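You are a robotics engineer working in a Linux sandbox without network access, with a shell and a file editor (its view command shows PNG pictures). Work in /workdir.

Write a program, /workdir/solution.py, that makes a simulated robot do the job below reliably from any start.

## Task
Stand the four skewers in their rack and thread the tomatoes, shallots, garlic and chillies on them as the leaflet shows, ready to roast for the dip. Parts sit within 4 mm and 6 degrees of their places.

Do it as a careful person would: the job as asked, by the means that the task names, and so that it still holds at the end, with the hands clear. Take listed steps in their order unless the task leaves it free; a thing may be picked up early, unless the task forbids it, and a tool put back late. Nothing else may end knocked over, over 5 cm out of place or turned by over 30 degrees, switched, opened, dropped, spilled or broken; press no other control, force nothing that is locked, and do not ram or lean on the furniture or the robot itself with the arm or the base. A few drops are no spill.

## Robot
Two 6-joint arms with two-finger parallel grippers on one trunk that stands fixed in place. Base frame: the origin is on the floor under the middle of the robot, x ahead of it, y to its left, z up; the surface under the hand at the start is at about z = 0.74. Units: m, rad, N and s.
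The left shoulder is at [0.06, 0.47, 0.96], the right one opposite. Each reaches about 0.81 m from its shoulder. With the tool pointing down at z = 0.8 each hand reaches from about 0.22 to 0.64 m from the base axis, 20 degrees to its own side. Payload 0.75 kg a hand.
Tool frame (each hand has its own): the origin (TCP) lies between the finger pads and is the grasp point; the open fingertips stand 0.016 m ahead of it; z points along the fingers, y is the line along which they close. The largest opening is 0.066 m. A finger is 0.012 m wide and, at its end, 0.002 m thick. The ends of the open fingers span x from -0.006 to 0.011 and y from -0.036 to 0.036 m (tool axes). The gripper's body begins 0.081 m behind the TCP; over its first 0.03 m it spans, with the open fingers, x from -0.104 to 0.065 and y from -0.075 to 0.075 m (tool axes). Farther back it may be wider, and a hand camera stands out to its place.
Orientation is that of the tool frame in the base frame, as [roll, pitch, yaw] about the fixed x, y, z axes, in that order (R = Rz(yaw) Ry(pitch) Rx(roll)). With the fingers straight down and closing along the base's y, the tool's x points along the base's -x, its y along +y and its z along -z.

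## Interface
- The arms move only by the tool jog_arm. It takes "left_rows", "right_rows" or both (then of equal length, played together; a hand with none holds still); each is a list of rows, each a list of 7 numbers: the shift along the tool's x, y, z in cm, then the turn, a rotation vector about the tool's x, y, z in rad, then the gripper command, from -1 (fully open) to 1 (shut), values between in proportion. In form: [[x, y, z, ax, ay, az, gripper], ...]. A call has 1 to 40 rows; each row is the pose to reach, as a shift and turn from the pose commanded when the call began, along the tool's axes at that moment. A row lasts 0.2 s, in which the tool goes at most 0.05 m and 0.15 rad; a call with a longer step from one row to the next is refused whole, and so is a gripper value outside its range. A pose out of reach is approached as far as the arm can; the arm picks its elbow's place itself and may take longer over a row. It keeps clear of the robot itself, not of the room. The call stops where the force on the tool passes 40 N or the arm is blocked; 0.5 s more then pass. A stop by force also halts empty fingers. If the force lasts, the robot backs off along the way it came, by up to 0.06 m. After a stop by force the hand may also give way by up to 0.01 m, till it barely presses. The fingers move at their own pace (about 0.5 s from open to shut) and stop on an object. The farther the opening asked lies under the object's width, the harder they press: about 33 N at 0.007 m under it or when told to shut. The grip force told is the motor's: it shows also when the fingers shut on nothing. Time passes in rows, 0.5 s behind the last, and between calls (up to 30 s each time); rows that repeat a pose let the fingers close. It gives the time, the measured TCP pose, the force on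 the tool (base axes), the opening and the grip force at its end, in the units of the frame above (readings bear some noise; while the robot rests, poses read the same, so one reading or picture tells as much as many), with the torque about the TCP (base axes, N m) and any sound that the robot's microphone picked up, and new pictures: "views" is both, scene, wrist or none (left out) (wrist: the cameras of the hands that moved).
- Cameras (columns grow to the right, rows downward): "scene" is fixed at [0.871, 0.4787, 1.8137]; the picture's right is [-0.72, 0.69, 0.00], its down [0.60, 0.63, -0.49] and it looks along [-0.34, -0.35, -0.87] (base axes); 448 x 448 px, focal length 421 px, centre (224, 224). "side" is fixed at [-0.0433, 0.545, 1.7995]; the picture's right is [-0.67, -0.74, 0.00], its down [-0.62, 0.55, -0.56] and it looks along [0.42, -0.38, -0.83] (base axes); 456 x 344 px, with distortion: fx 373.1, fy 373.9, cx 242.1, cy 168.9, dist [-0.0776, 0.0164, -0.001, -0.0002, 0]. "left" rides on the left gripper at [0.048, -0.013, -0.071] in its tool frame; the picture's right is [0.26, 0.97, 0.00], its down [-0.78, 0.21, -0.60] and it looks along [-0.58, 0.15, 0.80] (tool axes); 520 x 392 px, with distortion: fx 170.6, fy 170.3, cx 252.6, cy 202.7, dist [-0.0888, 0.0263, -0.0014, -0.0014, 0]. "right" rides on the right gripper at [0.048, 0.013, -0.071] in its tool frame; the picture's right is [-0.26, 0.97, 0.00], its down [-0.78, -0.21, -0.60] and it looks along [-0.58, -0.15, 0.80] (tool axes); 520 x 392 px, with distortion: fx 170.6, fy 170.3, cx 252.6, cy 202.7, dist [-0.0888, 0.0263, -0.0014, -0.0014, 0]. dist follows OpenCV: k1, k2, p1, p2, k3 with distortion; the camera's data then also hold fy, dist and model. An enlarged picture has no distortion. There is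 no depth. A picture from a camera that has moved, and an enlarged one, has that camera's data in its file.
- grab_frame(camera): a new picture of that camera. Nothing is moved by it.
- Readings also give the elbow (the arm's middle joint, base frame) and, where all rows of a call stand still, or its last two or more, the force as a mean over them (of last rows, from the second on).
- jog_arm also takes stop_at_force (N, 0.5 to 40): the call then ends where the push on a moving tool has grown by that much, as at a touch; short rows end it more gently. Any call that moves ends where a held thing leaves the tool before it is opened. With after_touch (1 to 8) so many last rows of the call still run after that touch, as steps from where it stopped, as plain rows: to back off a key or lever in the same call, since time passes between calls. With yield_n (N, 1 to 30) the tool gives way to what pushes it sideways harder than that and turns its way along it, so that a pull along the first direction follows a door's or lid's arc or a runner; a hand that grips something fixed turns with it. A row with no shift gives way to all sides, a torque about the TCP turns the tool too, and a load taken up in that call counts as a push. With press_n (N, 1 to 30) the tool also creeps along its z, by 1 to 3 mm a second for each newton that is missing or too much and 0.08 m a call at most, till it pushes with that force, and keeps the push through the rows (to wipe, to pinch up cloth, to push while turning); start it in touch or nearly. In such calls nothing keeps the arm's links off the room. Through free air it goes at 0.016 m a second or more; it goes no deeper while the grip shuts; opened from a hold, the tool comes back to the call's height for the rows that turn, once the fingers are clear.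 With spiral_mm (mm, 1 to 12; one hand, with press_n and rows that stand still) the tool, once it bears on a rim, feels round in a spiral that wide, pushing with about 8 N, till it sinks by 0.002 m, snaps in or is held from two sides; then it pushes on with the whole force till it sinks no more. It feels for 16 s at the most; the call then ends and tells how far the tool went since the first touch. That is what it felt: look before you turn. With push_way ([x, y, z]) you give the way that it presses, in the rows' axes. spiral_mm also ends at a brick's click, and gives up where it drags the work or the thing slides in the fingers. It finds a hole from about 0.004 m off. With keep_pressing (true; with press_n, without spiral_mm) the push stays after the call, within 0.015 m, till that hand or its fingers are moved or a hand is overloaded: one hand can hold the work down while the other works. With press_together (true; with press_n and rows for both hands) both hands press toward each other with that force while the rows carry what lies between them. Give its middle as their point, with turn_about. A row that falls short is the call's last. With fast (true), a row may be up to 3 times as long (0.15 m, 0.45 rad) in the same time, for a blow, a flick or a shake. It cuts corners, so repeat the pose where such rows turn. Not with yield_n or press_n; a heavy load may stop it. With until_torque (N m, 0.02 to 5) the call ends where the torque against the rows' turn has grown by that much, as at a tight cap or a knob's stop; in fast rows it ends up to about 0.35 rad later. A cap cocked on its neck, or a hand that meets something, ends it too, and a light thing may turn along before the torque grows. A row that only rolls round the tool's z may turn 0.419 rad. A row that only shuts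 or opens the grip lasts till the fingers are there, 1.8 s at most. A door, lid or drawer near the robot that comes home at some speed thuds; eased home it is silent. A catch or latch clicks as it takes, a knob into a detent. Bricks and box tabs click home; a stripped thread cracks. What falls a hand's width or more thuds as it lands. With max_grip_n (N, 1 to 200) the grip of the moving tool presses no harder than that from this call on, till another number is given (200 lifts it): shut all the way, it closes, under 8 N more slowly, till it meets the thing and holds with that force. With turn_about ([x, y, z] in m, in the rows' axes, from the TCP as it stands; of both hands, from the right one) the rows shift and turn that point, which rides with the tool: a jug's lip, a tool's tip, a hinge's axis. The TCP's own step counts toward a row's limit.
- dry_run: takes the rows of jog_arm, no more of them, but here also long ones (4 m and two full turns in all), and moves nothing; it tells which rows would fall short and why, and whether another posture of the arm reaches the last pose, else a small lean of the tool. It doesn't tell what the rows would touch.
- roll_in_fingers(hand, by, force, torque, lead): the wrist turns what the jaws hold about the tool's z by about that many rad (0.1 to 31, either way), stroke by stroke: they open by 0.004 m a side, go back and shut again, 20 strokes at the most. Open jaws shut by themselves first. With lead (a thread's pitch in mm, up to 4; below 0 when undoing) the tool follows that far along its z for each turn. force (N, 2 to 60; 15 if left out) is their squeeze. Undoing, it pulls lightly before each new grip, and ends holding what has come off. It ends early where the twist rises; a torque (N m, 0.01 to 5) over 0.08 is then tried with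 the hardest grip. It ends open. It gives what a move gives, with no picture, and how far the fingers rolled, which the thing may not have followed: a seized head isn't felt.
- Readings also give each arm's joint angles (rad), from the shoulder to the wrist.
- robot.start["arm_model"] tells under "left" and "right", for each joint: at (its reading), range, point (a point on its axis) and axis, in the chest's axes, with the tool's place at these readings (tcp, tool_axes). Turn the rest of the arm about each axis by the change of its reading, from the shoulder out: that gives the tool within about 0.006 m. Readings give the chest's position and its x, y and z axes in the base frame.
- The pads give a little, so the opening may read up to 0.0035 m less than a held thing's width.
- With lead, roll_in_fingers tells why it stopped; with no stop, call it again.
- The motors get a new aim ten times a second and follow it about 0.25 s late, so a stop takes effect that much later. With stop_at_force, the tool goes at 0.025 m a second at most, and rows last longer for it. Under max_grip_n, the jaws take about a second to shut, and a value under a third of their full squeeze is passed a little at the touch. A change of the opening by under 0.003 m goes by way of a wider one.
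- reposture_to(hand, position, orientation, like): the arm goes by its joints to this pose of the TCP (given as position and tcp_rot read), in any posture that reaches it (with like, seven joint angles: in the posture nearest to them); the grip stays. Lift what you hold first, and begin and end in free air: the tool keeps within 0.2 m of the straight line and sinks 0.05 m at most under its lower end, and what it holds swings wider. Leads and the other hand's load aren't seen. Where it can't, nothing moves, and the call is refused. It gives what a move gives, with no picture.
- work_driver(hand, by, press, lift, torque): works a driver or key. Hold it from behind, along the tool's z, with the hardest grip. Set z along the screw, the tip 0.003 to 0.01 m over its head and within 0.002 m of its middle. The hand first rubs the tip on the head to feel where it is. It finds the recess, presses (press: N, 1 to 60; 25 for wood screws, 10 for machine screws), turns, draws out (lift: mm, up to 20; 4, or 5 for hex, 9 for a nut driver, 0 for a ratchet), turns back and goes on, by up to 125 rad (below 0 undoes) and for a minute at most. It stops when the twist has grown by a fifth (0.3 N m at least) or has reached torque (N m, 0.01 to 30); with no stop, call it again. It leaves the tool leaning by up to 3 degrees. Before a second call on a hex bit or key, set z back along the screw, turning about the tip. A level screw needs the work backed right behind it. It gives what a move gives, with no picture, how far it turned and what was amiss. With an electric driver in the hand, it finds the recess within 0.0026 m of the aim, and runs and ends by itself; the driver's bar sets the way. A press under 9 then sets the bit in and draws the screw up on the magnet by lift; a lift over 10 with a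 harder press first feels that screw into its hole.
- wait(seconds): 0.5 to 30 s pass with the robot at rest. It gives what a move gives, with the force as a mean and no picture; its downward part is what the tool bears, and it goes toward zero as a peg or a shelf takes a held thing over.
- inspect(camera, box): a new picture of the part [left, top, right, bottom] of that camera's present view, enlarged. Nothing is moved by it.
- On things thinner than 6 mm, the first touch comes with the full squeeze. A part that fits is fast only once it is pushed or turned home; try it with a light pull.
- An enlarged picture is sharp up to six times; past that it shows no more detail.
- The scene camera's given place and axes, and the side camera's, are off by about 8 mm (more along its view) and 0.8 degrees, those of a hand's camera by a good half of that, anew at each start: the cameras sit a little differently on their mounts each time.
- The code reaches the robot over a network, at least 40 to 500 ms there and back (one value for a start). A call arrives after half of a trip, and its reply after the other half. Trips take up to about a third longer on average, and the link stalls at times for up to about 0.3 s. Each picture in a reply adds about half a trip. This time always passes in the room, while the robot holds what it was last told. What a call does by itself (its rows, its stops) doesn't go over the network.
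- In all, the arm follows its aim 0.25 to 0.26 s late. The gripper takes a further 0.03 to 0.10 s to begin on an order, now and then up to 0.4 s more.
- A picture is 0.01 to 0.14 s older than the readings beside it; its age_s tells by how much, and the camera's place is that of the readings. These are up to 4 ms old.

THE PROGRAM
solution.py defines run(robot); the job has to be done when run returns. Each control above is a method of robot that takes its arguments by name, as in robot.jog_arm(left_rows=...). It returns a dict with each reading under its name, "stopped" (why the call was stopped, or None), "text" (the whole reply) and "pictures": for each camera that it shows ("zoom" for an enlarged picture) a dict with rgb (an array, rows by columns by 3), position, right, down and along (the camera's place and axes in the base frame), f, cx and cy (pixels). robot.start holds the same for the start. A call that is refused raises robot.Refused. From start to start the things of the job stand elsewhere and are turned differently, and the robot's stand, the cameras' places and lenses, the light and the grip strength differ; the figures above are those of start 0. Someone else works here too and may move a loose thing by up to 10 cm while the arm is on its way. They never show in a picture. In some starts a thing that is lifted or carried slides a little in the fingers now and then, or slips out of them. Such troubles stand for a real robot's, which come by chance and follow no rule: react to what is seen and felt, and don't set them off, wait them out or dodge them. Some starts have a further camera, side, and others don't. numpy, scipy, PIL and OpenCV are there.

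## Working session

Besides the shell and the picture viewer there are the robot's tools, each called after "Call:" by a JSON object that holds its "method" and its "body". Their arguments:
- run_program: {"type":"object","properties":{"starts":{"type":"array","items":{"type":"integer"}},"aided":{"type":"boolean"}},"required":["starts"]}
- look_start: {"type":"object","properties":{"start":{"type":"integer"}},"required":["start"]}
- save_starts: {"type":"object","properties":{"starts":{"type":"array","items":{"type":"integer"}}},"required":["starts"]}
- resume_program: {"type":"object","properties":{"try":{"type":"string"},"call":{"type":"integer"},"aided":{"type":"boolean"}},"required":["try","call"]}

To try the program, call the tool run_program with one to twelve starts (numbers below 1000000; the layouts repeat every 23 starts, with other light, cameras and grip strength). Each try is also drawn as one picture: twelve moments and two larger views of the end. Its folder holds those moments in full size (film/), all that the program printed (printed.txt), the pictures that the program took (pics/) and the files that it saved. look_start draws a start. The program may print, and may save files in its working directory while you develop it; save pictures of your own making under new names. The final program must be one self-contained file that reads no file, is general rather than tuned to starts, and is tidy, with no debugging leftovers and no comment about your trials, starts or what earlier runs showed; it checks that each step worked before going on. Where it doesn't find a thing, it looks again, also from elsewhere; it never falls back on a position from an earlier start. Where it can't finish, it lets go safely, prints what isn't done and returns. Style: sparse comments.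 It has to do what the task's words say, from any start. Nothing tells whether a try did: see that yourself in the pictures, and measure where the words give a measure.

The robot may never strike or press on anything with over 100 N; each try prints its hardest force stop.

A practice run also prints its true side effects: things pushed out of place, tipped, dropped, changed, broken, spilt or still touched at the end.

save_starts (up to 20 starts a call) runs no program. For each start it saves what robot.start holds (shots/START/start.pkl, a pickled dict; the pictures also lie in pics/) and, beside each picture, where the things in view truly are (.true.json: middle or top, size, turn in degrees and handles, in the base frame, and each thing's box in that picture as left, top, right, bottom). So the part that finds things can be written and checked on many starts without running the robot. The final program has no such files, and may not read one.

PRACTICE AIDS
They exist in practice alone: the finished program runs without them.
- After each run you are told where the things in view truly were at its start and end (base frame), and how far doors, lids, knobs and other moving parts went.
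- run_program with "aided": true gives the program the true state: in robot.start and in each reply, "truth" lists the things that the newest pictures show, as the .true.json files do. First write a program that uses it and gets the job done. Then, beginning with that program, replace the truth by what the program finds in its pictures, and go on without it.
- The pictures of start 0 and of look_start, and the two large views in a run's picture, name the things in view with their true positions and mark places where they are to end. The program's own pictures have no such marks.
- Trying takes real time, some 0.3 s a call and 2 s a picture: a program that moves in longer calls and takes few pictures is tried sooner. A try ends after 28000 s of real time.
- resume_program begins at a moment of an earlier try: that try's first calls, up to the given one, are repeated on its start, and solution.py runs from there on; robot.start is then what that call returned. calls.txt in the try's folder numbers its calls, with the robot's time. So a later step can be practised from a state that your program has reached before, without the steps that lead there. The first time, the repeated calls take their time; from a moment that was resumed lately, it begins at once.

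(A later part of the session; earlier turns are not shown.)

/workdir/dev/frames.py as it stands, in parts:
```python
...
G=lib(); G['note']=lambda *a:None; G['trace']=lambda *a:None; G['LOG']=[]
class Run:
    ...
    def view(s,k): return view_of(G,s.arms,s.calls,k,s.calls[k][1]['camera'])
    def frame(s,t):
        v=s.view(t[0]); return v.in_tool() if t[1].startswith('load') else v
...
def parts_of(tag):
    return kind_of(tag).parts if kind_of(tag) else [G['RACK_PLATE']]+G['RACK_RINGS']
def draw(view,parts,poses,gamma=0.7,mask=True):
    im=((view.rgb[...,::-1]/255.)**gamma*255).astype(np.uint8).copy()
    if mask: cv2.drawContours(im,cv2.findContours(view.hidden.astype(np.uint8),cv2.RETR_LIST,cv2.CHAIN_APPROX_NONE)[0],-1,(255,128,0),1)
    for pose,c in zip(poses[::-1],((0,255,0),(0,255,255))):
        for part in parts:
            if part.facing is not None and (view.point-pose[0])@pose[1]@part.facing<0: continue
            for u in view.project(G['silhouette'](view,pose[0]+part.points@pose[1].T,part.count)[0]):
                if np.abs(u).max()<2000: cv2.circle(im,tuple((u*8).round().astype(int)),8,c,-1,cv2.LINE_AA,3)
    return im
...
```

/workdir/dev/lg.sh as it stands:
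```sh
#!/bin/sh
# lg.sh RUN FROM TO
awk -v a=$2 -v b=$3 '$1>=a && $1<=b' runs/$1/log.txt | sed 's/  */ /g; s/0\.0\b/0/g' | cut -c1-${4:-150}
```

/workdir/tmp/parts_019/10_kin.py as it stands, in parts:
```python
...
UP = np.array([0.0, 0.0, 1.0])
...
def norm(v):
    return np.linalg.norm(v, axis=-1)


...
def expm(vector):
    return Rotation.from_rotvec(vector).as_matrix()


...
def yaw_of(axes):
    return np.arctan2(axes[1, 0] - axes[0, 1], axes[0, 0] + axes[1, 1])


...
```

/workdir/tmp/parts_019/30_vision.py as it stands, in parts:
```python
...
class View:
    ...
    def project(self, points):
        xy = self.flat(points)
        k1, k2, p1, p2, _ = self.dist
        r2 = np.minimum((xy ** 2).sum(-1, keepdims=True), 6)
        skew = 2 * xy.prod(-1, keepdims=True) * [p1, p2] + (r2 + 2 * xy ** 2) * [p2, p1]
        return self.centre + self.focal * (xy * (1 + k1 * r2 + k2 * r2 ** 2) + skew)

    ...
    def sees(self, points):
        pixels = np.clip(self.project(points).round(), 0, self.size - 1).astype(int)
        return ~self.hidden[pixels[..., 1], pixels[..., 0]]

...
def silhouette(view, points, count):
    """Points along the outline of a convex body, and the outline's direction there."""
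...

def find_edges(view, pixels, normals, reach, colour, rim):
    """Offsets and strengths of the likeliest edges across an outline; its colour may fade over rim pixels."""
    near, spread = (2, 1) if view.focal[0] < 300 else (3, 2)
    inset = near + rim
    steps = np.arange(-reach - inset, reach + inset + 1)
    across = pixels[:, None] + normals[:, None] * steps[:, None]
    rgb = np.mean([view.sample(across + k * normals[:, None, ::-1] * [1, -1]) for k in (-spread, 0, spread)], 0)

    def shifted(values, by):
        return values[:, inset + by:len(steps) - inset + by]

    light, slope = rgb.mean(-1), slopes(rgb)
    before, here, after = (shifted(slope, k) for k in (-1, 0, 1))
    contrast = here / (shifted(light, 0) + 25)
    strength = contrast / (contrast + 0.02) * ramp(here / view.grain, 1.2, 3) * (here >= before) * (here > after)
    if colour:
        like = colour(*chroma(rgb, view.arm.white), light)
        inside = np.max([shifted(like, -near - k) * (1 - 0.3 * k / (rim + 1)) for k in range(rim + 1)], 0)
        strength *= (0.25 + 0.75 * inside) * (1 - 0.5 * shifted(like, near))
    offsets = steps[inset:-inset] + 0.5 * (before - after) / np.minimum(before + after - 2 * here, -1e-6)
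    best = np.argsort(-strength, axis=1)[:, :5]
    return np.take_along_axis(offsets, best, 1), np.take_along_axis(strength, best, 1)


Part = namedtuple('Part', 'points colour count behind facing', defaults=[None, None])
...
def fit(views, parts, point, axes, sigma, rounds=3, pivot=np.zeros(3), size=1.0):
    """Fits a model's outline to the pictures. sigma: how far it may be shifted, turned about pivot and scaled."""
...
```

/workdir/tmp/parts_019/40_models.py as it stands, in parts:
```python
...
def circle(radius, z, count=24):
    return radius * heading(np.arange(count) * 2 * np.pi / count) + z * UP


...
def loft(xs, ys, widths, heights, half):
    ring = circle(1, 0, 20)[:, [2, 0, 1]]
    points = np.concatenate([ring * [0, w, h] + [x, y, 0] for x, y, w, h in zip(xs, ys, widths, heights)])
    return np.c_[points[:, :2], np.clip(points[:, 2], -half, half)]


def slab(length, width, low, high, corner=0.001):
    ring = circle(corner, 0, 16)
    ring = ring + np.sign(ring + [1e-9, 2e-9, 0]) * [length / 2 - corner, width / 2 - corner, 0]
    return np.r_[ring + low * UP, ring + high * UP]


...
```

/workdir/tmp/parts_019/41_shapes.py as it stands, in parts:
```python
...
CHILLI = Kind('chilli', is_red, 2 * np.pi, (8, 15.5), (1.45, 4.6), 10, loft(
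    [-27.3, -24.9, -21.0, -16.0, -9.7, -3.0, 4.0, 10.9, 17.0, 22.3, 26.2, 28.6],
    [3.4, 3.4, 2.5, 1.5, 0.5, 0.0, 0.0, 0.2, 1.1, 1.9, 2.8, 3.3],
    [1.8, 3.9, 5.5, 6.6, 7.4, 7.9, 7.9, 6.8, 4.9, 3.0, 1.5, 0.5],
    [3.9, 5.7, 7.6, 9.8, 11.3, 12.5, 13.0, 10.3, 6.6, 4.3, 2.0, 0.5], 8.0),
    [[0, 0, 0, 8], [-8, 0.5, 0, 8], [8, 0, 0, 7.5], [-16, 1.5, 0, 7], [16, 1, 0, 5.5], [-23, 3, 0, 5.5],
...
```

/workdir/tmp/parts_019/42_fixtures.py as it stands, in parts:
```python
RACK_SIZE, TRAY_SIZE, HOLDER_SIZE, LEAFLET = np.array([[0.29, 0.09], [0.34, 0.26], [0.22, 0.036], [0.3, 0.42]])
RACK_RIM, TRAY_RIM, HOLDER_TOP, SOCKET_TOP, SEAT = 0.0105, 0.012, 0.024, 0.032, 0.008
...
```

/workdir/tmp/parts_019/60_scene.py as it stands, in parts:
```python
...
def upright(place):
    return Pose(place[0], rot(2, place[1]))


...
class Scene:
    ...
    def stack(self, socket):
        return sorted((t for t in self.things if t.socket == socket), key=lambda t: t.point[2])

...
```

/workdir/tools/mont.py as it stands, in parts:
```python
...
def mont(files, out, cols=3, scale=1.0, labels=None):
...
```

View /workdir/tmp/a.png

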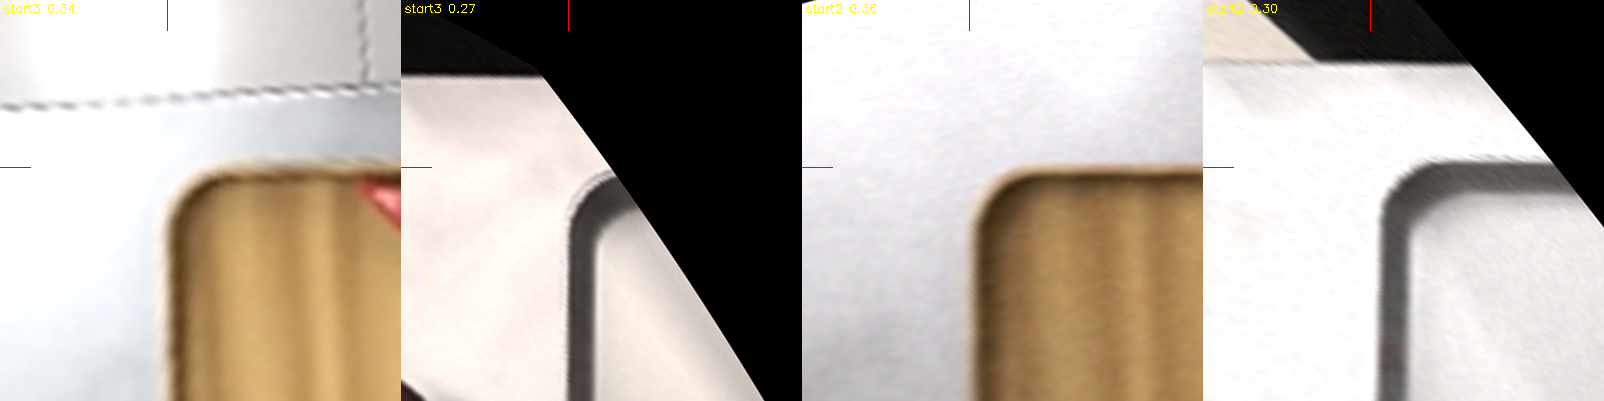

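```bash
cd /workdir && cat > tmp/t43.py <<'E'
import sys; sys.path.insert(0,'/workdir/dev')
from frames import *
import pickle,time
globals().update({k:G[k] for k in ('Part','slab','fit','upright','TRAY_SIZE','TRAY_RIM','yaw_of','is_wood','rot','Place')})
def survey_views(r):
    ks=[k for k,c in enumerate(r.calls) if c[0]=='grab_frame'][:29]
    return [r.view(k) for k in ks]
OUT=slab(*TRAY_SIZE,TRAY_RIM,TRAY_RIM,0.024)
def refine(vs,pl,parts):
    res=fit(vs,parts,*upright(pl),[0.003,0.003,0.0005,0.001,0.001,0.02,0.01],4)
    return res
cases={'019_start3':765,'019_start6':591,'019_start8':110,'019_start10':905,'019_start15':584,'019_start16':930,'019_start2':701,'019_start13':680}
ims=[];names=[]
for d,k0 in cases.items():
    r=Run(d); vs=survey_views(r); board,tray=G['find_trays'](vs)
    t0=time.time()
    fb=refine(vs,board,[Part(slab(*TRAY_SIZE,0.001,TRAY_RIM,0.024),is_wood,120)])
    ft=refine(vs,tray,[Part(slab(*TRAY_SIZE,0.001,TRAY_RIM,0.024),None,120),Part(slab(*TRAY_SIZE-0.007,TRAY_RIM,TRAY_RIM,0.0205),None,120)])
    print(d,'%.1f'%(time.time()-t0),*[(((f.point-p.point)*1000).round(1),round(np.degrees(yaw_of(f.axes)),2),f.scores.round(2),round(f.size,4)) for f,p in ((fb,board),(ft,tray))])
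    t=min((t for t in r.traces if t[1].startswith('spot')),key=lambda t:abs(t[0]-k0)); v=r.view(t[0])
    im=draw(v,parts_of(t[1]),[t[2]])
    for f in (fb,ft):
        for inset,z,c in ((0,0.012,(0,0,255)),(0.0035,0.012,(255,0,255))):
            x,y=TRAY_SIZE/2*f.size-inset
            s=np.linspace(-1,1,150)
            pts=np.r_[np.c_[s*x,0*s+y],np.c_[s*x,0*s-y],np.c_[0*s+x,s*y],np.c_[0*s-x,s*y]]
            pts=G['moved'](np.c_[pts,np.full(len(pts),z)],f[:2])
            for u in v.project(pts[(pts-v.point)@v.axes[:,2]>0.01]):
                if np.abs(u).max()<2000: cv2.circle(im,tuple((u*8).round().astype(int)),8,c,-1,cv2.LINE_AA,3)
    ims.append(im); names.append('%s %d %s'%(d[4:],t[0],t[1]))
mont(ims,'tmp/a.png',4,0.75,names)
E
python3 tmp/t43.py
```

```text
019_start3 1.4 (array([-1. ,  1.6,  0.7]), np.float64(-3.16), array([0.94]), np.float64(1.0003)) (array([ 1.6, -2.2,  0.9]), np.float64(-0.42), array([0.76, 0.68]), np.float64(1.0002))
019_start6 1.5 (array([-0.8, -0.7,  0.6]), np.float64(-1.58), array([0.89]), np.float64(0.9981)) (array([-0.8,  0.8,  1.7]), np.float64(0.07), array([0.66, 0.67]), np.float64(1.0083))
019_start8 1.3 (array([-2.2,  1.3,  0.6]), np.float64(-0.3), array([0.89]), np.float64(0.9991)) (array([-1.6, -1.4,  2.7]), np.float64(-0.37), array([0.61, 0.81]), np.float64(1.0031))
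019_start10 1.3 (array([-3.8, -0.5,  2.1]), np.float64(-6.06), array([0.89]), np.float64(1.0037)) (array([-2.4, -0.7,  0.5]), np.float64(-0.41), array([0.69, 0.7 ]), np.float64(0.99))
019_start15 1.4 (array([-1.2,  1.2,  1.5]), np.float64(-1.55), array([0.93]), np.float64(1.0008)) (array([1.3, 1.2, 1.3]), np.float64(0.51), array([0.75, 0.61]), np.float64(0.9969))
019_start16 1.2 (array([-1.7,  1.4,  1.4]), np.float64(9.54), array([0.93]), np.float64(0.9991)) (array([-1.6,  1.9,  2. ]), np.float64(-0.68), array([0.71, 0.72]), np.float64(0.988))
019_start2 1.5 (array([0.2, 1.1, 1.1]), np.float64(8.31), array([0.92]), np.float64(1.0024)) (array([0.1, 0.6, 1.6]), np.float64(1.17), array([0.75, 0.57]), np.float64(0.9986))
019_start13 1.4 (array([-2. ,  0.7,  0.9]), np.float64(-2.06), array([0.92]), np.float64(1.0014)) (array([-2.3, -1.3,  0. ]), np.float64(0.04), array([0.58, 0.71]), np.float64(1.0013))
```

View /workdir/tmp/a.png

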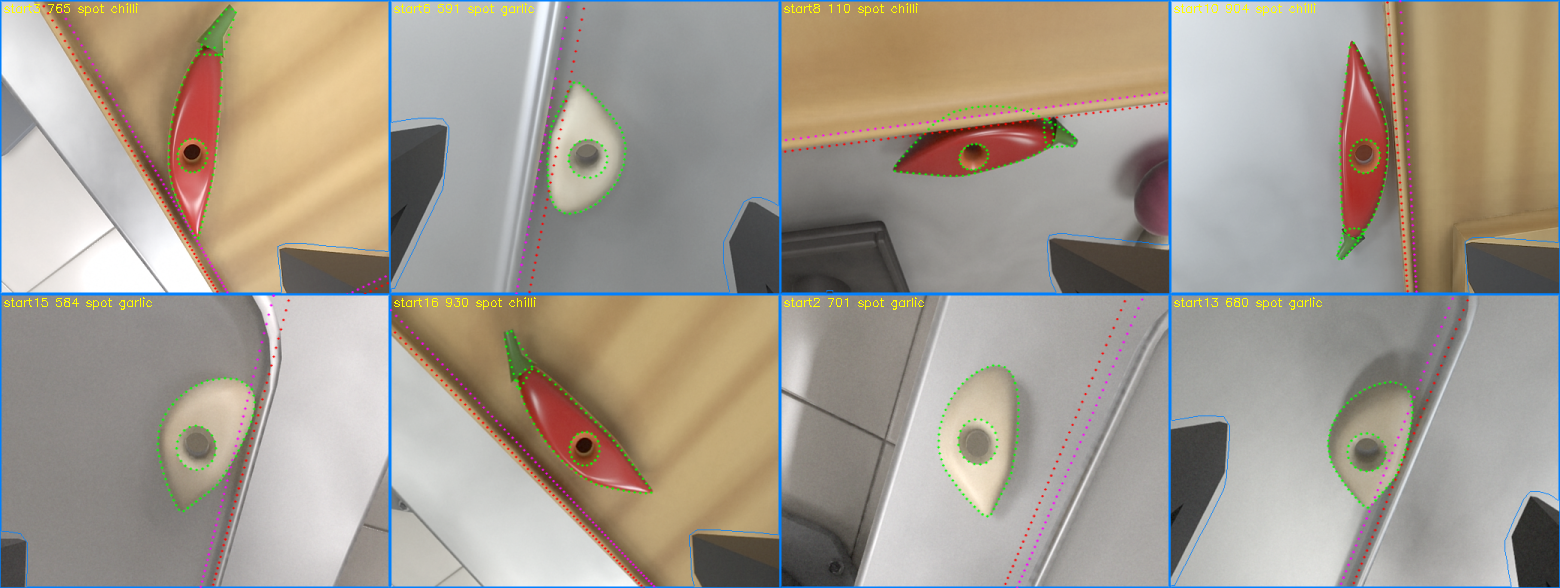

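```bash
cd /workdir && cat > tmp/t44.py <<'E'
import sys; sys.path.insert(0,'/workdir/dev')
from frames import *
globals().update({k:G[k] for k in ('Part','slab','fit','upright','TRAY_SIZE','TRAY_RIM','yaw_of','is_wood','rot','Place')})
ims=[];names=[]
for d in ('019_start6','019_start13'):
    r=Run(d); ks=[k for k,c in enumerate(r.calls) if c[0]=='grab_frame'][:15]; vs=[r.view(k) for k in ks]
    allv=[r.view(k) for k,c in enumerate(r.calls) if c[0]=='grab_frame' and k<70][:29]
    board,tray=G['find_trays'](allv); print(tray)
    for j in (0,6):
        v=vs[j]; s=np.arange(-0.2,0.2,0.0006); u=np.arange(-0.16,0.16,0.0006)
        P=np.stack(np.meshgrid(s,u,[0.012],indexing='ij'),-1)[:,:,0]+tray.point
        im=cv2.remap(v.rgb,*v.project(P).astype(np.float32).transpose(2,0,1),cv2.INTER_CUBIC)[...,::-1].copy()
        im=np.clip((im.astype(float)-np.median(im))*1.8+140,0,255).astype(np.uint8)
        for x in (-0.17,0.17):
            for y in np.arange(-0.12,0.13,0.03): cv2.circle(im,(int((y+0.16)/0.0006),int((x+0.2)/0.0006)),1,(0,0,255),-1)
        for y in (-0.13,0.13):
            for x in np.arange(-0.15,0.16,0.03): cv2.circle(im,(int((y+0.16)/0.0006),int((x+0.2)/0.0006)),1,(0,0,255),-1)
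        c=v.point-tray.point; cv2.circle(im,(int((c[1]+0.16)/0.0006),int((c[0]+0.2)/0.0006)),5,(0,255,0),1)
        ims.append(im); names.append(d[4:]+' %d h %.2f'%(j,c[2]))
mont(ims,'tmp/a.png',4,0.75,names)
E
python3 tmp/t44.py
```

```text
Place(point=array([0.504, 0.373, 0.74 ]), yaw=np.float64(0.0))
Place(point=array([0.51 , 0.319, 0.74 ]), yaw=np.float64(0.0))
```

View /workdir/tmp/a.png

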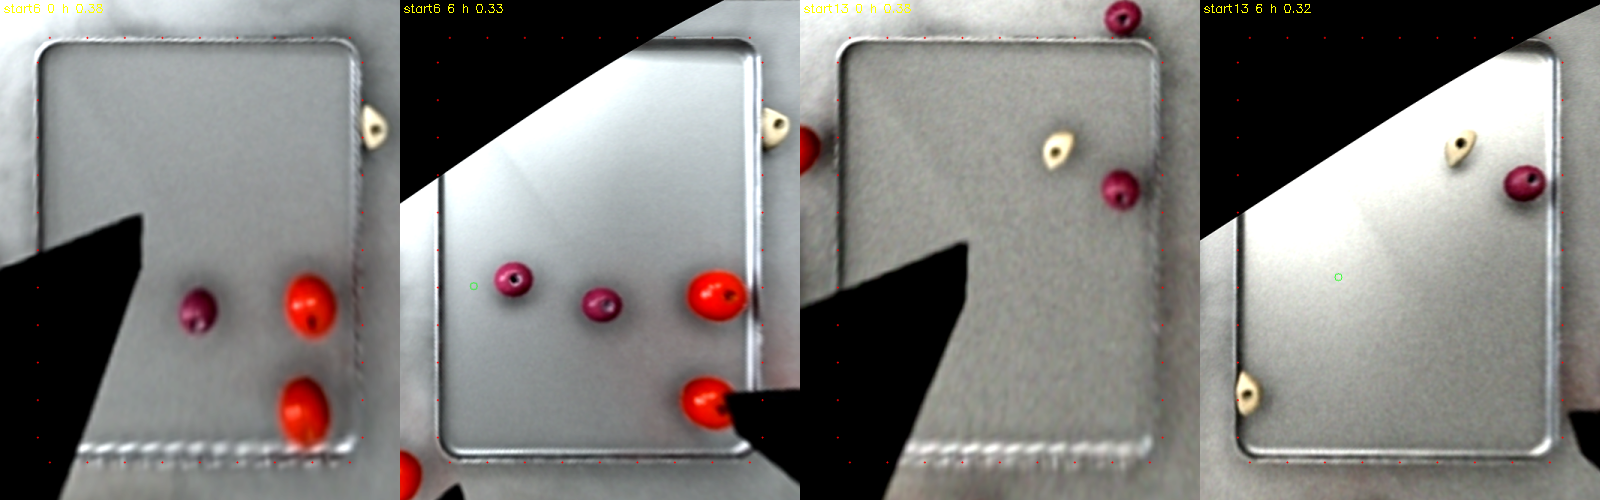

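```bash
cd /workdir && cat > tmp/t45.py <<'E'
import sys; sys.path.insert(0,'/workdir/dev')
from frames import *
import glob,pickle
S=[]
for d in ['019_start3','019_start16','019_start10','019_start8','019_start15','019_start6']+[x[5:] for x in glob.glob('runs/018*')+glob.glob('runs/017*')]:
    try: r=Run(d)
    except Exception as e: print(d,e); continue
    last=None
    for t in r.traces:
        if t[1].startswith('tipped') and t[1].split()[1] in('chilli','garlic') and abs(t[2].axes[2,2])<0.5 and t[2].score>0.6:
            if last is not None and np.linalg.norm(last-t[2].point)<0.004: continue
            last=t[2].point
            ks=[k for k in range(t[0]-3,t[0]+1) if r.calls[k][0]=='inspect'][-2:]
            S.append((d,t[0],t[1].split()[1],t[2],[r.view(k) for k in ks]))
print([(s[0],s[1],s[2],round(s[3].score,2)) for s in S])
ims=[];names=[]
for s in [s for s in S if s[2]=='chilli'][:3]+[s for s in S if s[2]=='garlic'][:1]:
    for v in s[4]: ims.append(draw(v,parts_of(s[2]),[s[3]])); names.append('%s %d %.2f'%(s[0],s[1],s[3].score))
mont(ims,'tmp/a.png',4,0.75,names)
E
python3 tmp/t45.py
```

```text
018_start0 list index out of range
[('019_start3', 792, 'chilli', np.float32(0.8)), ('019_start3', 813, 'chilli', np.float32(0.8)), ('019_start3', 853, 'chilli', np.float32(0.75)), ('019_start3', 876, 'chilli', np.float32(0.74)), ('019_start3', 895, 'chilli', np.float32(0.75)), ('019_start3', 938, 'chilli', np.float32(0.83)), ('019_start3', 957, 'chilli', np.float32(0.74)), ('019_start3', 1083, 'chilli', np.float32(0.86)), ('019_start3', 1117, 'chilli', np.float32(0.87)), ('019_start3', 1130, 'chilli', np.float32(0.85)), ('019_start3', 1160, 'chilli', np.float32(0.86)), ('019_start3', 1353, 'chilli', np.float32(0.84)), ('019_start3', 1407, 'chilli', np.float32(0.84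)), ('019_start16', 981, 'chilli', np.float32(0.79)), ('019_start8', 963, 'chilli', np.float32(0.73)), ('019_start8', 989, 'chilli', np.float32(0.8)), ('019_start8', 1027, 'chilli', np.float32(0.77)), ('019_start8', 1087, 'chilli', np.float32(0.79)), ('019_start15', 608, 'garlic', np.float32(0.73)), ('019_start15', 682, 'garlic', np.float32(0.91)), ('019_start15', 697, 'garlic', np.float32(0.85)), ('019_start15', 715, 'garlic', np.float32(0.91)), ('019_start15', 826, 'garlic', np.float32(0.93)), ('019_start15', 853, 'garlic', np.float32(0.96)), ('019_start15', 884, 'garlic', np.float32(0.94)), ('019_start15', 932, 'garlic', np.float32(0.82)), ('019_start6', 607, 'garlic', np.float32(0.9)), ('019_start6', 628, 'garlic', np.float32(0.93)), ('019_start6', 650, 'garlic', np.float32(0.93)), ('019_start6', 670, 'garlic', np.float32(0.92)), ('019_start6', 692, 'garlic', np.float32(0.91)), ('019_start6', 712, 'garlic', np.float32(0.96)), ('017_start10', 130, 'chilli', np.float32(0.75)), ('017_start9', 92, 'chilli', np.float32(0.75)), ('017_start9', 131, 'chilli', np.float32(0.8)), ('017_start11', 98, 'chilli', np.float32(0.73)), ('017_start8', 93, 'chilli', np.float32(0.77)), ('017_start8', 151, 'garlic', np.float32(0.97)), ('017_start8', 195, 'garlic', np.float32(0.95)), ('017_start8', 413, 'chilli', np.float32(0.74)), ('017_start8', 436, 'chilli', np.float32(0.7)), ('017_start8', 455, 'chilli', np.float32(0.73)), ('017_start8', 470, 'chilli', np.float32(0.75)), ('017_start8', 499, 'chilli', np.float32(0.72))]
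```

View /workdir/tmp/a.png

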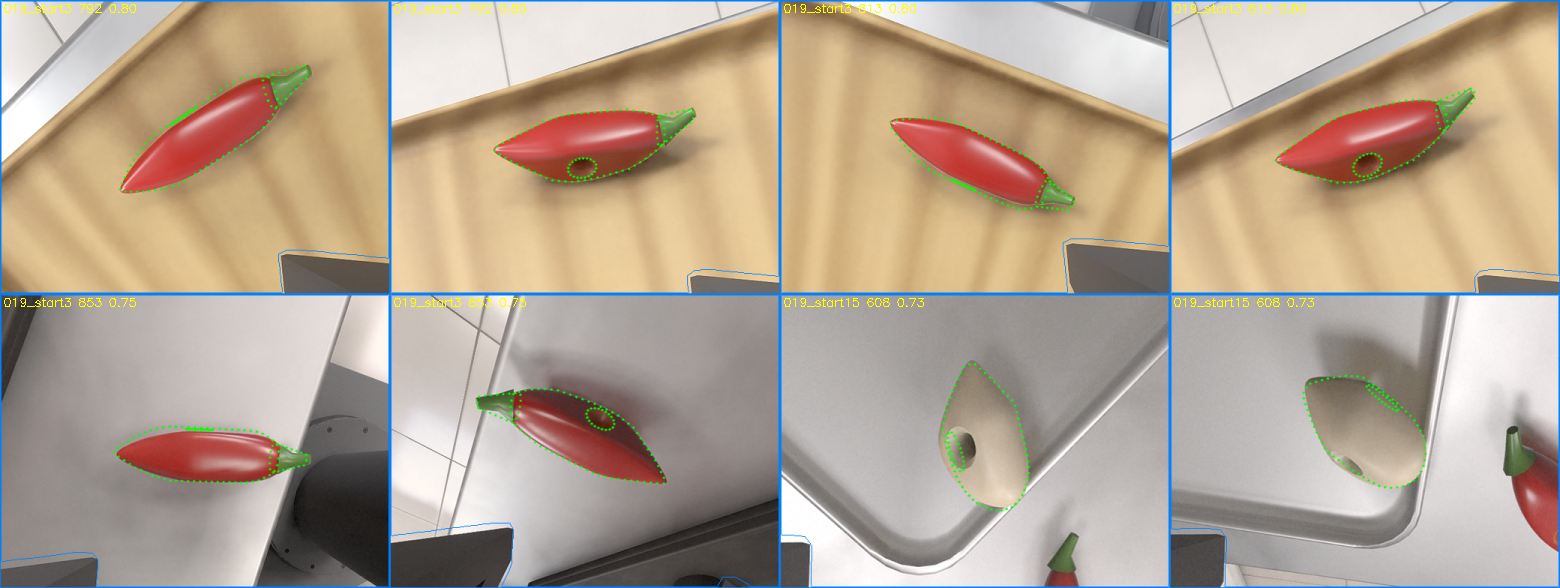

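```bash
cd /workdir && cat > tmp/t46.py <<'E'
import sys; sys.path.insert(0,'/workdir/dev')
from frames import *
from scipy.optimize import least_squares
from scipy.sparse import lil_matrix
globals().update({k:G[k] for k in ('Part','fit','loft','expm','silhouette','find_edges','is_red','CHILLI','circle','norm','UP')})
S=[]
for d,ks in {'019_start3':[792,813,853,938,1083,1130,1353],'019_start16':[981],'019_start8':[963,989,1087],'017_start9':[131],'017_start8':[93]}.items():
    r=Run(d)
    for k0 in ks:
        t=[t for t in r.traces if t[0]==k0 and t[1].startswith('tipped')][0]
        S.append([t[2],[r.view(k) for k in [k for k in range(k0-3,k0+1) if r.calls[k][0]=='inspect'][-2:]]])
    ups=[t for t in r.traces if t[1] in('spot chilli','grasp chilli') and t[2].axes[2,2]>0.995 and t[2].score>0.85]
    for t in ups[::max(1,len(ups)//4)][:4]: S.append([t[2],[r.view(t[0])]])
print(len(S))
xs=np.array([-27.3, -24.9, -21.0, -16.0, -9.7, -3.0, 4.0, 10.9, 17.0, 22.3, 26.2, 28.6])
p0=np.r_[[3.4, 3.4, 2.5, 1.5, 0.5, 0.0, 0.0, 0.2, 1.1, 1.9, 2.8, 3.3],[1.8, 3.9, 5.5, 6.6, 7.4, 7.9, 7.9, 6.8, 4.9, 3.0, 1.5, 0.5],[3.9, 5.7, 7.6, 9.8, 11.3, 12.5, 13.0, 10.3, 6.6, 4.3, 2.0, 0.5],8.0]
def shape(p): return loft(xs,p[:12],p[12:24],p[24:36],p[36])/1000
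def parts(p):
    q=list(CHILLI.parts); q[0]=q[0]._replace(points=shape(p))
    q[1:3]=[Part(circle(0.0048,s*(p[36]/1000-0.0003)),None,20,facing=s*UP) for s in (1,-1)]
    return q
p=p0.copy()
for it in range(3):
    P=parts(p); E=[]
    for s in S:
        s[0]=fit(s[1],P,*s[0][:2],[0.001]*3+([0.06]*3 if len(s[1])>1 else [0.005,0.005,0.03]),3)
        for v in s[1]:
            pts,along=silhouette(v,s[0].point+P[0].points@s[0].axes.T,70)
            keep=v.sees(pts)&(((pts-s[0].point)@s[0].axes)[:,0]>-0.0245)
            pts,along=pts[keep],along[keep]; px=v.project(pts); tg=v.project(pts+1e-5*along)-px; n=tg[:,::-1]*[1,-1]/norm(tg)[:,None]
            sc=v.focal[0]/norm(s[0].point-v.point)
            off,st=find_edges(v,px,n,int(0.0018*sc),is_red,8)
            ok=st[:,0]>0.35
            E.append((len(E),S.index(s) if 0 else [i for i,x in enumerate(S) if x is s][0],v,(px+n*off[:,:1])[ok],sc))
    print('scores',np.mean([s[0].score for s in S if len(s[1])>1]),np.mean([s[0].score for s in S if len(s[1])==1]))
    def res(x):
        sh=shape(x[:37]); out=[]
        for _,i,v,px,sc in E:
            d=x[37+6*i:43+6*i]; ax=expm(d[3:]*0.05)@S[i][0].axes
            hull=cv2.convexHull(v.project(S[i][0].point+d[:3]/1000+sh@ax.T).astype(np.float32),returnPoints=False)[:,0]
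            h=v.project(S[i][0].point+d[:3]/1000+sh[hull]@ax.T); e=np.roll(h,-1,0)-h; n=e[:,::-1]*[1,-1]/norm(e)[:,None]
            out.append(((px[:,None]-h)*n).sum(-1).max(1)/sc*1000/0.2)
        return np.r_[np.concatenate(out),(x[:37]-p0)/1.5,x[37:]*np.concatenate([[1,1,1]+([1,1,1] if len(s[1])>1 else [10,10,1]) for s in S])]
    x0=np.r_[p,np.zeros(6*len(S))]; m=len(res(x0)); sp=lil_matrix((m,len(x0)),dtype=int); row=0
    for _,i,v,px,sc in E: sp[row:row+len(px),:37]=1; sp[row:row+len(px),37+6*i:43+6*i]=1; row+=len(px)
    for j in range(len(x0)): sp[row+j,j]=1
    r=least_squares(res,x0,jac_sparsity=sp,loss='soft_l1',max_nfev=12,diff_step=None); p=r.x[:37]
    for i,s in enumerate(S): d=r.x[37+6*i:43+6*i]; s[0]=s[0]._replace(point=s[0].point+d[:3]/1000,axes=expm(d[3:]*0.05)@s[0].axes)
    print(p[:12].round(1).tolist(),p[12:24].round(1).tolist(),p[24:36].round(1).tolist(),p[36].round(2),sep='\n')
P=parts(p)
for s in S: s[0]=fit(s[1],P,*s[0][:2],[0.001]*3+([0.06]*3 if len(s[1])>1 else [0.005,0.005,0.03]),3)
print([ (round(float(s[0].score),2),s[0].scores[-1].round(1)) for s in S])
mont([draw(v,P,[s[0]]) for s in S[:3]+S[5:6] for v in s[1]],'tmp/a.png',4,0.75,['']*8)
E
python3 tmp/t46.py 2>&1 | sed 's/np.float64//g'
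```

```text
32
scores 0.77410114 0.92398214
[3.5, 3.5, 2.4, 1.5, 0.5, -0.1, 0.0, 0.4, 1.1, 1.3, 2.8, 3.5]
[1.7, 4.2, 5.7, 6.8, 7.6, 7.8, 8.0, 6.8, 4.8, 2.3, 1.5, 0.4]
[3.5, 5.6, 7.0, 8.9, 11.9, 12.9, 12.8, 11.0, 5.6, 4.1, 2.5, 1.0]
7.33
scores 0.8443255 0.9147111
[3.4, 3.1, 2.1, 1.2, 0.3, -0.3, -0.1, 0.4, 1.2, 1.3, 3.0, 3.7]
[1.8, 4.3, 5.7, 6.8, 7.6, 7.8, 8.0, 6.8, 4.9, 2.2, 1.5, 0.5]
[3.6, 5.6, 6.8, 8.7, 11.8, 13.1, 12.5, 11.0, 5.5, 4.0, 2.5, 0.9]
7.3
scores 0.8251544 0.900803
[3.3, 2.7, 1.7, 0.9, 0.1, -0.6, -0.1, 0.4, 1.2, 1.5, 3.2, 3.9]
[1.8, 4.4, 5.7, 6.8, 7.6, 7.7, 8.0, 6.8, 4.9, 2.2, 1.5, 0.5]
[3.4, 5.6, 6.7, 8.7, 11.8, 13.0, 12.4, 11.1, 5.6, 4.0, 2.5, 0.9]
7.28
[(0.85, (0.7)), (0.87, (0.5)), (0.76, (0.6)), (0.79, (0.5)), (0.89, (0.8)), (0.81, (0.7)), (0.81, (0.7)), (0.92, (0.5)), (0.95, (0.7)), (0.87, (0.1)), (0.91, (0.5)), (0.76, (0.6)), (0.91, (0.5)), (0.84, (0.4)), (0.85, (0.4)), (0.89, (0.4)), (0.88, (0.7)), (0.83, (0.6)), (0.75, (0.5)), (0.91, (0.5)), (0.89, (0.6)), (0.88, (0.2)), (0.91, (0.4)), (0.79, (0.4)), (0.87, (0.1)), (0.8, (0.4)), (0.89, (0.7)), (0.83, (0.5)), (0.93, (0.6)), (0.88, (0.3)), (0.91, (0.5)), (0.9, (0.4))]
```

View /workdir/tmp/a.png

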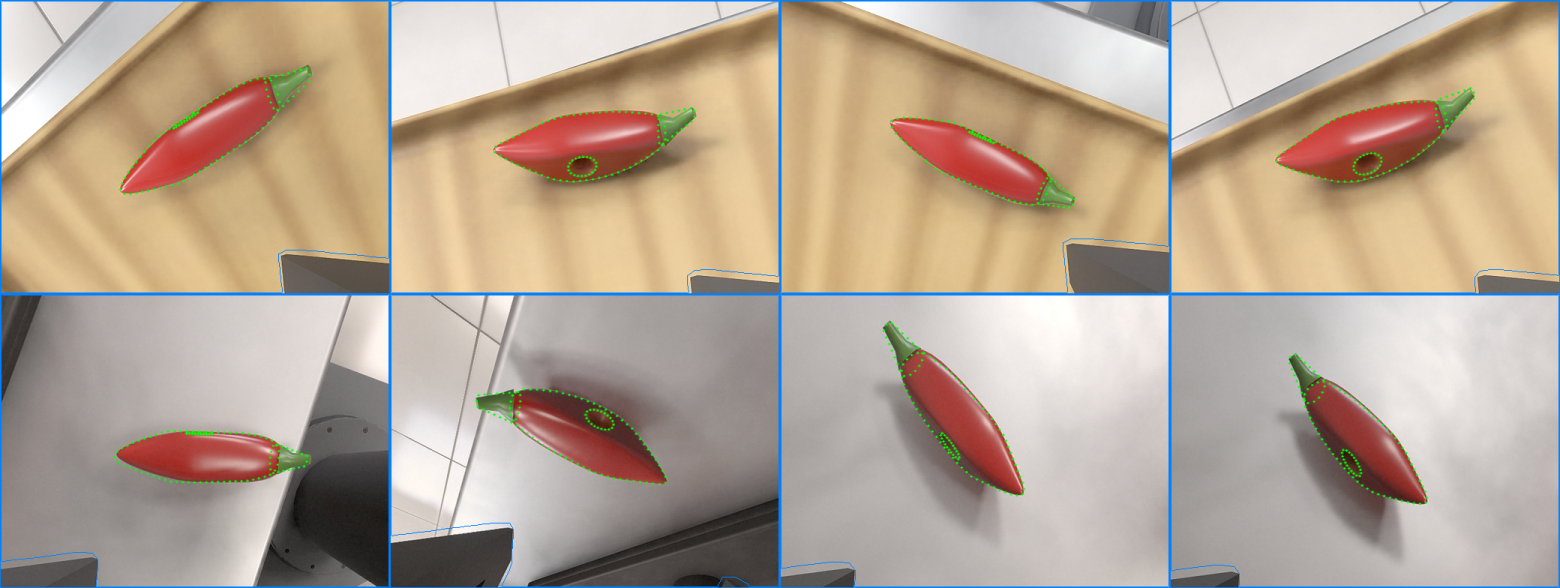

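```bash
cd /workdir && cat dev/ed.py; cat dev/exp1.py; dev/lg.sh 019_start7 0 140 170 | grep -v '~\|slot' | head -20
```

```text
def sub(f,a,b,n=1):
    f='/workdir/parts/'+[x for x in __import__('os').listdir('/workdir/parts') if x.startswith(f)][0]
    s=open(f).read(); assert s.count(a)>=1,(f,a); open(f,'w').write(s.replace(a,b) if n==0 else s.replace(a,b,n))
def swap(f,start,end,b):
    f='/workdir/parts/'+[x for x in __import__('os').listdir('/workdir/parts') if x.startswith(f)][0]
    s=open(f).read(); i=s.index(start); j=s.index(end,i+1) if end else len(s); open(f,'w').write(s[:i]+b+s[j:])

_next = Thing.next_up
Thing.next_up = lambda s: getattr(s, 'forced', None) if getattr(s, 'forced', None) is not None else _next(s)
def _exp(self):
    self.survey(np.zeros(3))
    sc = self.scene
    for n, kind in enumerate((CHILLI, GARLIC, TOMATO, SHALLOT, CHILLI, GARLIC)):
        things = sorted(sc.loose(kind), key=lambda t: min(norm(t.point - a.base) for a in self.arms) + getattr(t, 'used', 0))
        t = things[0]; t.used = 1
        plan = [[0, 1.0 - 2 * (n > 3), 0]] + [[0, 0, -1.0]] * kind.pointed * (n < 4)
        for step in range(9):
            try:
                if t.lost:
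                    self.search(t)
                    if t.lost: break
                t.forced = None
                arm = self.nearest_arm(t.point)
                if step == 0 or not t.tipped:
                    self.look_from_above(arm, t.point, t.point[2] + 0.07); self.spot(arm, t)
                if plan and t.pose.axes[2] @ plan[0] > 0.7: plan.pop(0)
                if plan and step < 5 and abs(t.pose.axes[2] @ plan[0]) < 0.7:
                    t.forced = np.array(plan[0]); t.tipped = True
                    if not kind.pointed: plan.pop(0)
                elif not t.tipped: break
                before, want = t.pose.axes[2].copy(), t.next_up()
                self.fetch(t, None)
                if self.active.load:
                    self.deliver(self.active)
                    note('RESULT', kind.name, before.round(1), 'want', want, 'got', t.pose.axes[2].round(1), 'OK' if t.pose.axes[2] @ want > 0.9 else 'NO')
            except Trouble as e:
                note('TROUBLE', e); self.back_off()
                if self.active.load: self.release(self.active)
        t.forced = None
        if self.arms[0].reply['clock'] > 900: break
    print(' '.join(x.split()[2][0] + x[-2:] for x in TEXT if 'RESULT' in x))
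Job.run = _exp
70 stock [4, 4, 4, 4, 4] [0.6 0.7 1.0 1.0 1.0 1.0 2.7 2.7 3.0 3.0 3.1 3.1 3.4 3.5 3.6 3.7 3.7 3.8 3.8 3.8 3.9 4.0]
70 survey 16 [2, 2]
70 drag cost 17.3
70 rack [0.483 0.118 0.742] -174.0 [0.478 0.041 0.742] -151.4 0
76 rack grip left [0.0335 0.000535 0.0324] 28.8
78 drawn [-0.1 -2.5 -1.1]
84 drag cost 14.6
84 TROUBLE no way to bring a skewer to its place
86 TROUBLE no way to bring a skewer to its place
88 TROUBLE no way to bring a skewer to its place
90 TROUBLE no way to bring a skewer to its place
92 TROUBLE no way to bring a skewer to its place
94 TROUBLE no way to bring a skewer to its place
96 TROUBLE no way to bring a skewer to its place
98 TROUBLE no way to bring a skewer to its place
100 TROUBLE no way to bring a skewer to its place
102 TROUBLE no way to bring a skewer to its place
104 TROUBLE no way to bring a skewer to its place
106 TROUBLE no way to bring a skewer to its place
108 TROUBLE no way to bring a skewer to its place
```

```bash
cd /workdir && echo 13; dev/lg.sh 019_start13 768 812 130 | grep -v 'load\|rack' ; echo 16; dev/lg.sh 019_start16 826 856 130 | grep -v 'load\|rack'; echo 11; dev/lg.sh 019_start11 84 165 150 | grep -v 'rack\|slot'
```

```text
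13
774 ~skewer 0.00/0 (0) x1.000 [0 0 0] [0 0 0]
774 TROUBLE a skewer is not seen in its socket
785 ~skewer 0.00/0 (0) x1.000 [0 0 0] [0 0 0]
785 TROUBLE a skewer is not seen in its socket
796 ~skewer 0.00/0 (0) x1.000 [0 0 0] [0 0 0]
796 TROUBLE a skewer is not seen in its socket
807 ~skewer 0.88/8 (0.9) x1.000 [-0.3 0.1 -1.2] [0 -0.1 0]
807 TROUBLE a skewer is not seen in its socket
16
830 ~skewer 0.00/0 (0) x1.000 [0 0 0] [0 0 0]
830 TROUBLE a skewer is not seen in its socket
841 ~skewer 0.00/0 (0) x1.000 [0 0 0] [0 0 0]
841 TROUBLE a skewer is not seen in its socket
852 ~skewer 0.00/0 (0) x1.000 [0 0 0] [0 0 0]
852 TROUBLE a skewer is not seen in its socket
11
88 ~load skewer 0.89/76 (1.0 0.7) x1.000 [0 0 0.1] [0 0 0] | vs true [-4 4 0] yaw 0 tilt 0/0
88 aimed [0.1 -0.9 2.9]
91 ~load guard skewer 0.79/30 (0.8) x1.000 [0.2 -0.2 0.2] [0 0.2 0]
91 entered [2.2 2.5 14.1] 0.349
91 TROUBLE the skewer did not go in
98 ~load skewer 0.82/78 (1.0 0.6) x0.999 [1.9 -0.1 -2.3] [0 2.3 -0.1] | vs true [-3 4 0] yaw 0 tilt 3/2
105 ~load skewer 0.87/78 (1.0 0.7) x1.000 [0 0 0] [0 0 0] | vs true [-4 4 0] yaw -0 tilt 1/0
105 aimed [0.6 -1.3 -1.1]
107 ~load guard skewer 0.73/30 (0.7) x1.000 [0.1 0 0.1] [0 0.1 0]
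107 entered [-0.6 -0.5 -1.7] 0.17
110 stood [0.5 2.3 3.7]
115 ~skewer 0.89/110 (0.9 0.9) x1.000 [-2.8 -2.1 -0.3] [1.2 -0.9 0] | vs true [-3 6 -4] yaw 0 tilt 1/0
115 skewer [0.497 -0.278 0.746] 1 right [10 35.0] True 0.904 205.8
117 ~spot skewer 0.88/138 (0.6 1.0) x1.000 [-1.3 -0.7 1.0] [0.2 -0.1 0] | vs true [1 4 2] yaw -0 tilt 0/0
121 shut 0.986 2.5 4.0 [0.309 -0.692 0.869]
128 ~load skewer 0.96/69 (1.0 0.9) x1.000 [-0.9 0.2 0.5] [-0.2 -0.9 0.1] | vs true [-4 2 1] yaw -0 tilt 1/1
131 ~load skewer 0.92/69 (1.0 0.8) x1.000 [0 0 0] [0 0 0] | vs true [-3 3 0] yaw -0 tilt 0/0
131 aimed [-0.559 -0.108 0.217]
134 ~load guard skewer 0.76/30 (0.8) x1.000 [0.8 -0.3 1.2] [-0.1 0.3 0]
134 entered [3.4 2.6 15.2] 1.5
134 TROUBLE the skewer did not go in
141 ~load skewer 0.92/71 (1.0 0.8) x1.000 [4.1 0 -3.1] [-0.1 3.7 0.1] | vs true [-4 3 1] yaw -0 tilt 4/4
144 ~load skewer 0.96/71 (1.0 0.9) x1.000 [0 0 -0.1] [0 0 0] | vs true [-4 3 0] yaw -0 tilt 0/1
144 aimed [0.34 -0.503 0.542]
147 ~load guard skewer 0.80/30 (0.8) x1.000 [0.6 0 0.4] [0 0.1 0]
147 entered [1.7 4.4 14.7] 0.717
147 TROUBLE the skewer did not go in
154 ~load skewer 0.96/73 (1.0 0.9) x1.000 [3.9 0 -3.6] [0.1 3.9 -0.1] | vs true [-4 3 0] yaw 0 tilt 5/5
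157 ~load skewer 0.94/73 (1.0 0.9) x1.000 [0 0 0] [0 0 0] | vs true [-4 3 0] yaw 0 tilt 1/1
157 aimed [0.674 -0.54 -0.0867]
160 ~load guard skewer 0.57/30 (0.6) x1.000 [2.9 0 -0.1] [0 -0.3 0]
160 entered [2.2 3.9 15.0] 2.9
160 TROUBLE the skewer did not go in
```

```bash
cd /workdir && dev/lg.sh 019_start11 76 87 150; dev/lg.sh 019_start11 122 127 150; python3 - <<'E'
import sys; sys.path.insert(0,'/workdir/dev')
from frames import *
r=Run('019_start11')
for k in (84,91,125,134):
    c=r.calls[k][2]; 
    tr=next(x[2]['truth'] for x in r.calls[k::-1] if isinstance(x[2],dict) and x[2].get('truth'))
    print(k,[ (t['centre'],t['yaw']) for t in tr if 'rack' in t['name']],[ (t[0],t[2].point,np.degrees(G['yaw_of'](t[2].axes)).round(1)) for t in r.traces if t[1]=='rack' and t[0]<=k][-1])
ims=[];names=[]
for d,ks in (('019_start11',[82,83,91,134]),('019_start13',[772,774]),('019_start16',[828,830])):
    r=Run(d)
    for k in ks:
        while r.calls[k][0] not in('inspect','grab_frame'): k-=1
        ts=[t for t in r.traces if t[0]==k]
        im=draw(r.frame(ts[-1]),parts_of(ts[-1][1]),[ts[-1][2]]) if ts else draw(r.view(k),[],[])
        ims.append(im); names.append('%s %d'%(d[4:],k))
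mont(ims,'tmp/a.png',4,0.75,names)
E
```

```text
76 shut 0.381 2.2 4.0 [-0.0574 -0.444 0.379]
79 ~rack 0.72/185 (0.9 0.5) x1.000 [0.5 0 -3.9] [-0.1 0.4 0.1]
82 ~rack 0.48/158 (0.9 0.3) x1.000 [3.9 4.2 -0.1] [0 0.1 0.2]
83 ~load skewer 0.86/76 (1.0 0.7) x0.999 [-0.1 -0.2 -0.1] [0 0.4 0] | vs true [-4 3 -1] yaw -0 tilt 1/0
124 ~rack 0.50/215 (0.9 0.3) x1.000 [-0.9 -1.8 -0.6] [0 0.1 0.5]
127 ~rack 0.46/288 (1.0 0.3) x1.000 [3.6 -1.5 -1.5] [-0.2 0.1 -0.3]
84 [([0.414, 0.072, 0.756], -85.0)] (82, array([0.4167, 0.0786, 0.7365]), np.float64(-84.0))
91 [([0.414, 0.072, 0.756], -85.0)] (82, array([0.4167, 0.0786, 0.7365]), np.float64(-84.0))
125 [([0.414, 0.072, 0.756], -85.0)] (124, array([0.4142, 0.0795, 0.7354]), np.float64(-84.0))
134 [([0.414, 0.072, 0.756], -85.0)] (127, array([0.4177, 0.0781, 0.7345]), np.float64(-84.3))
```

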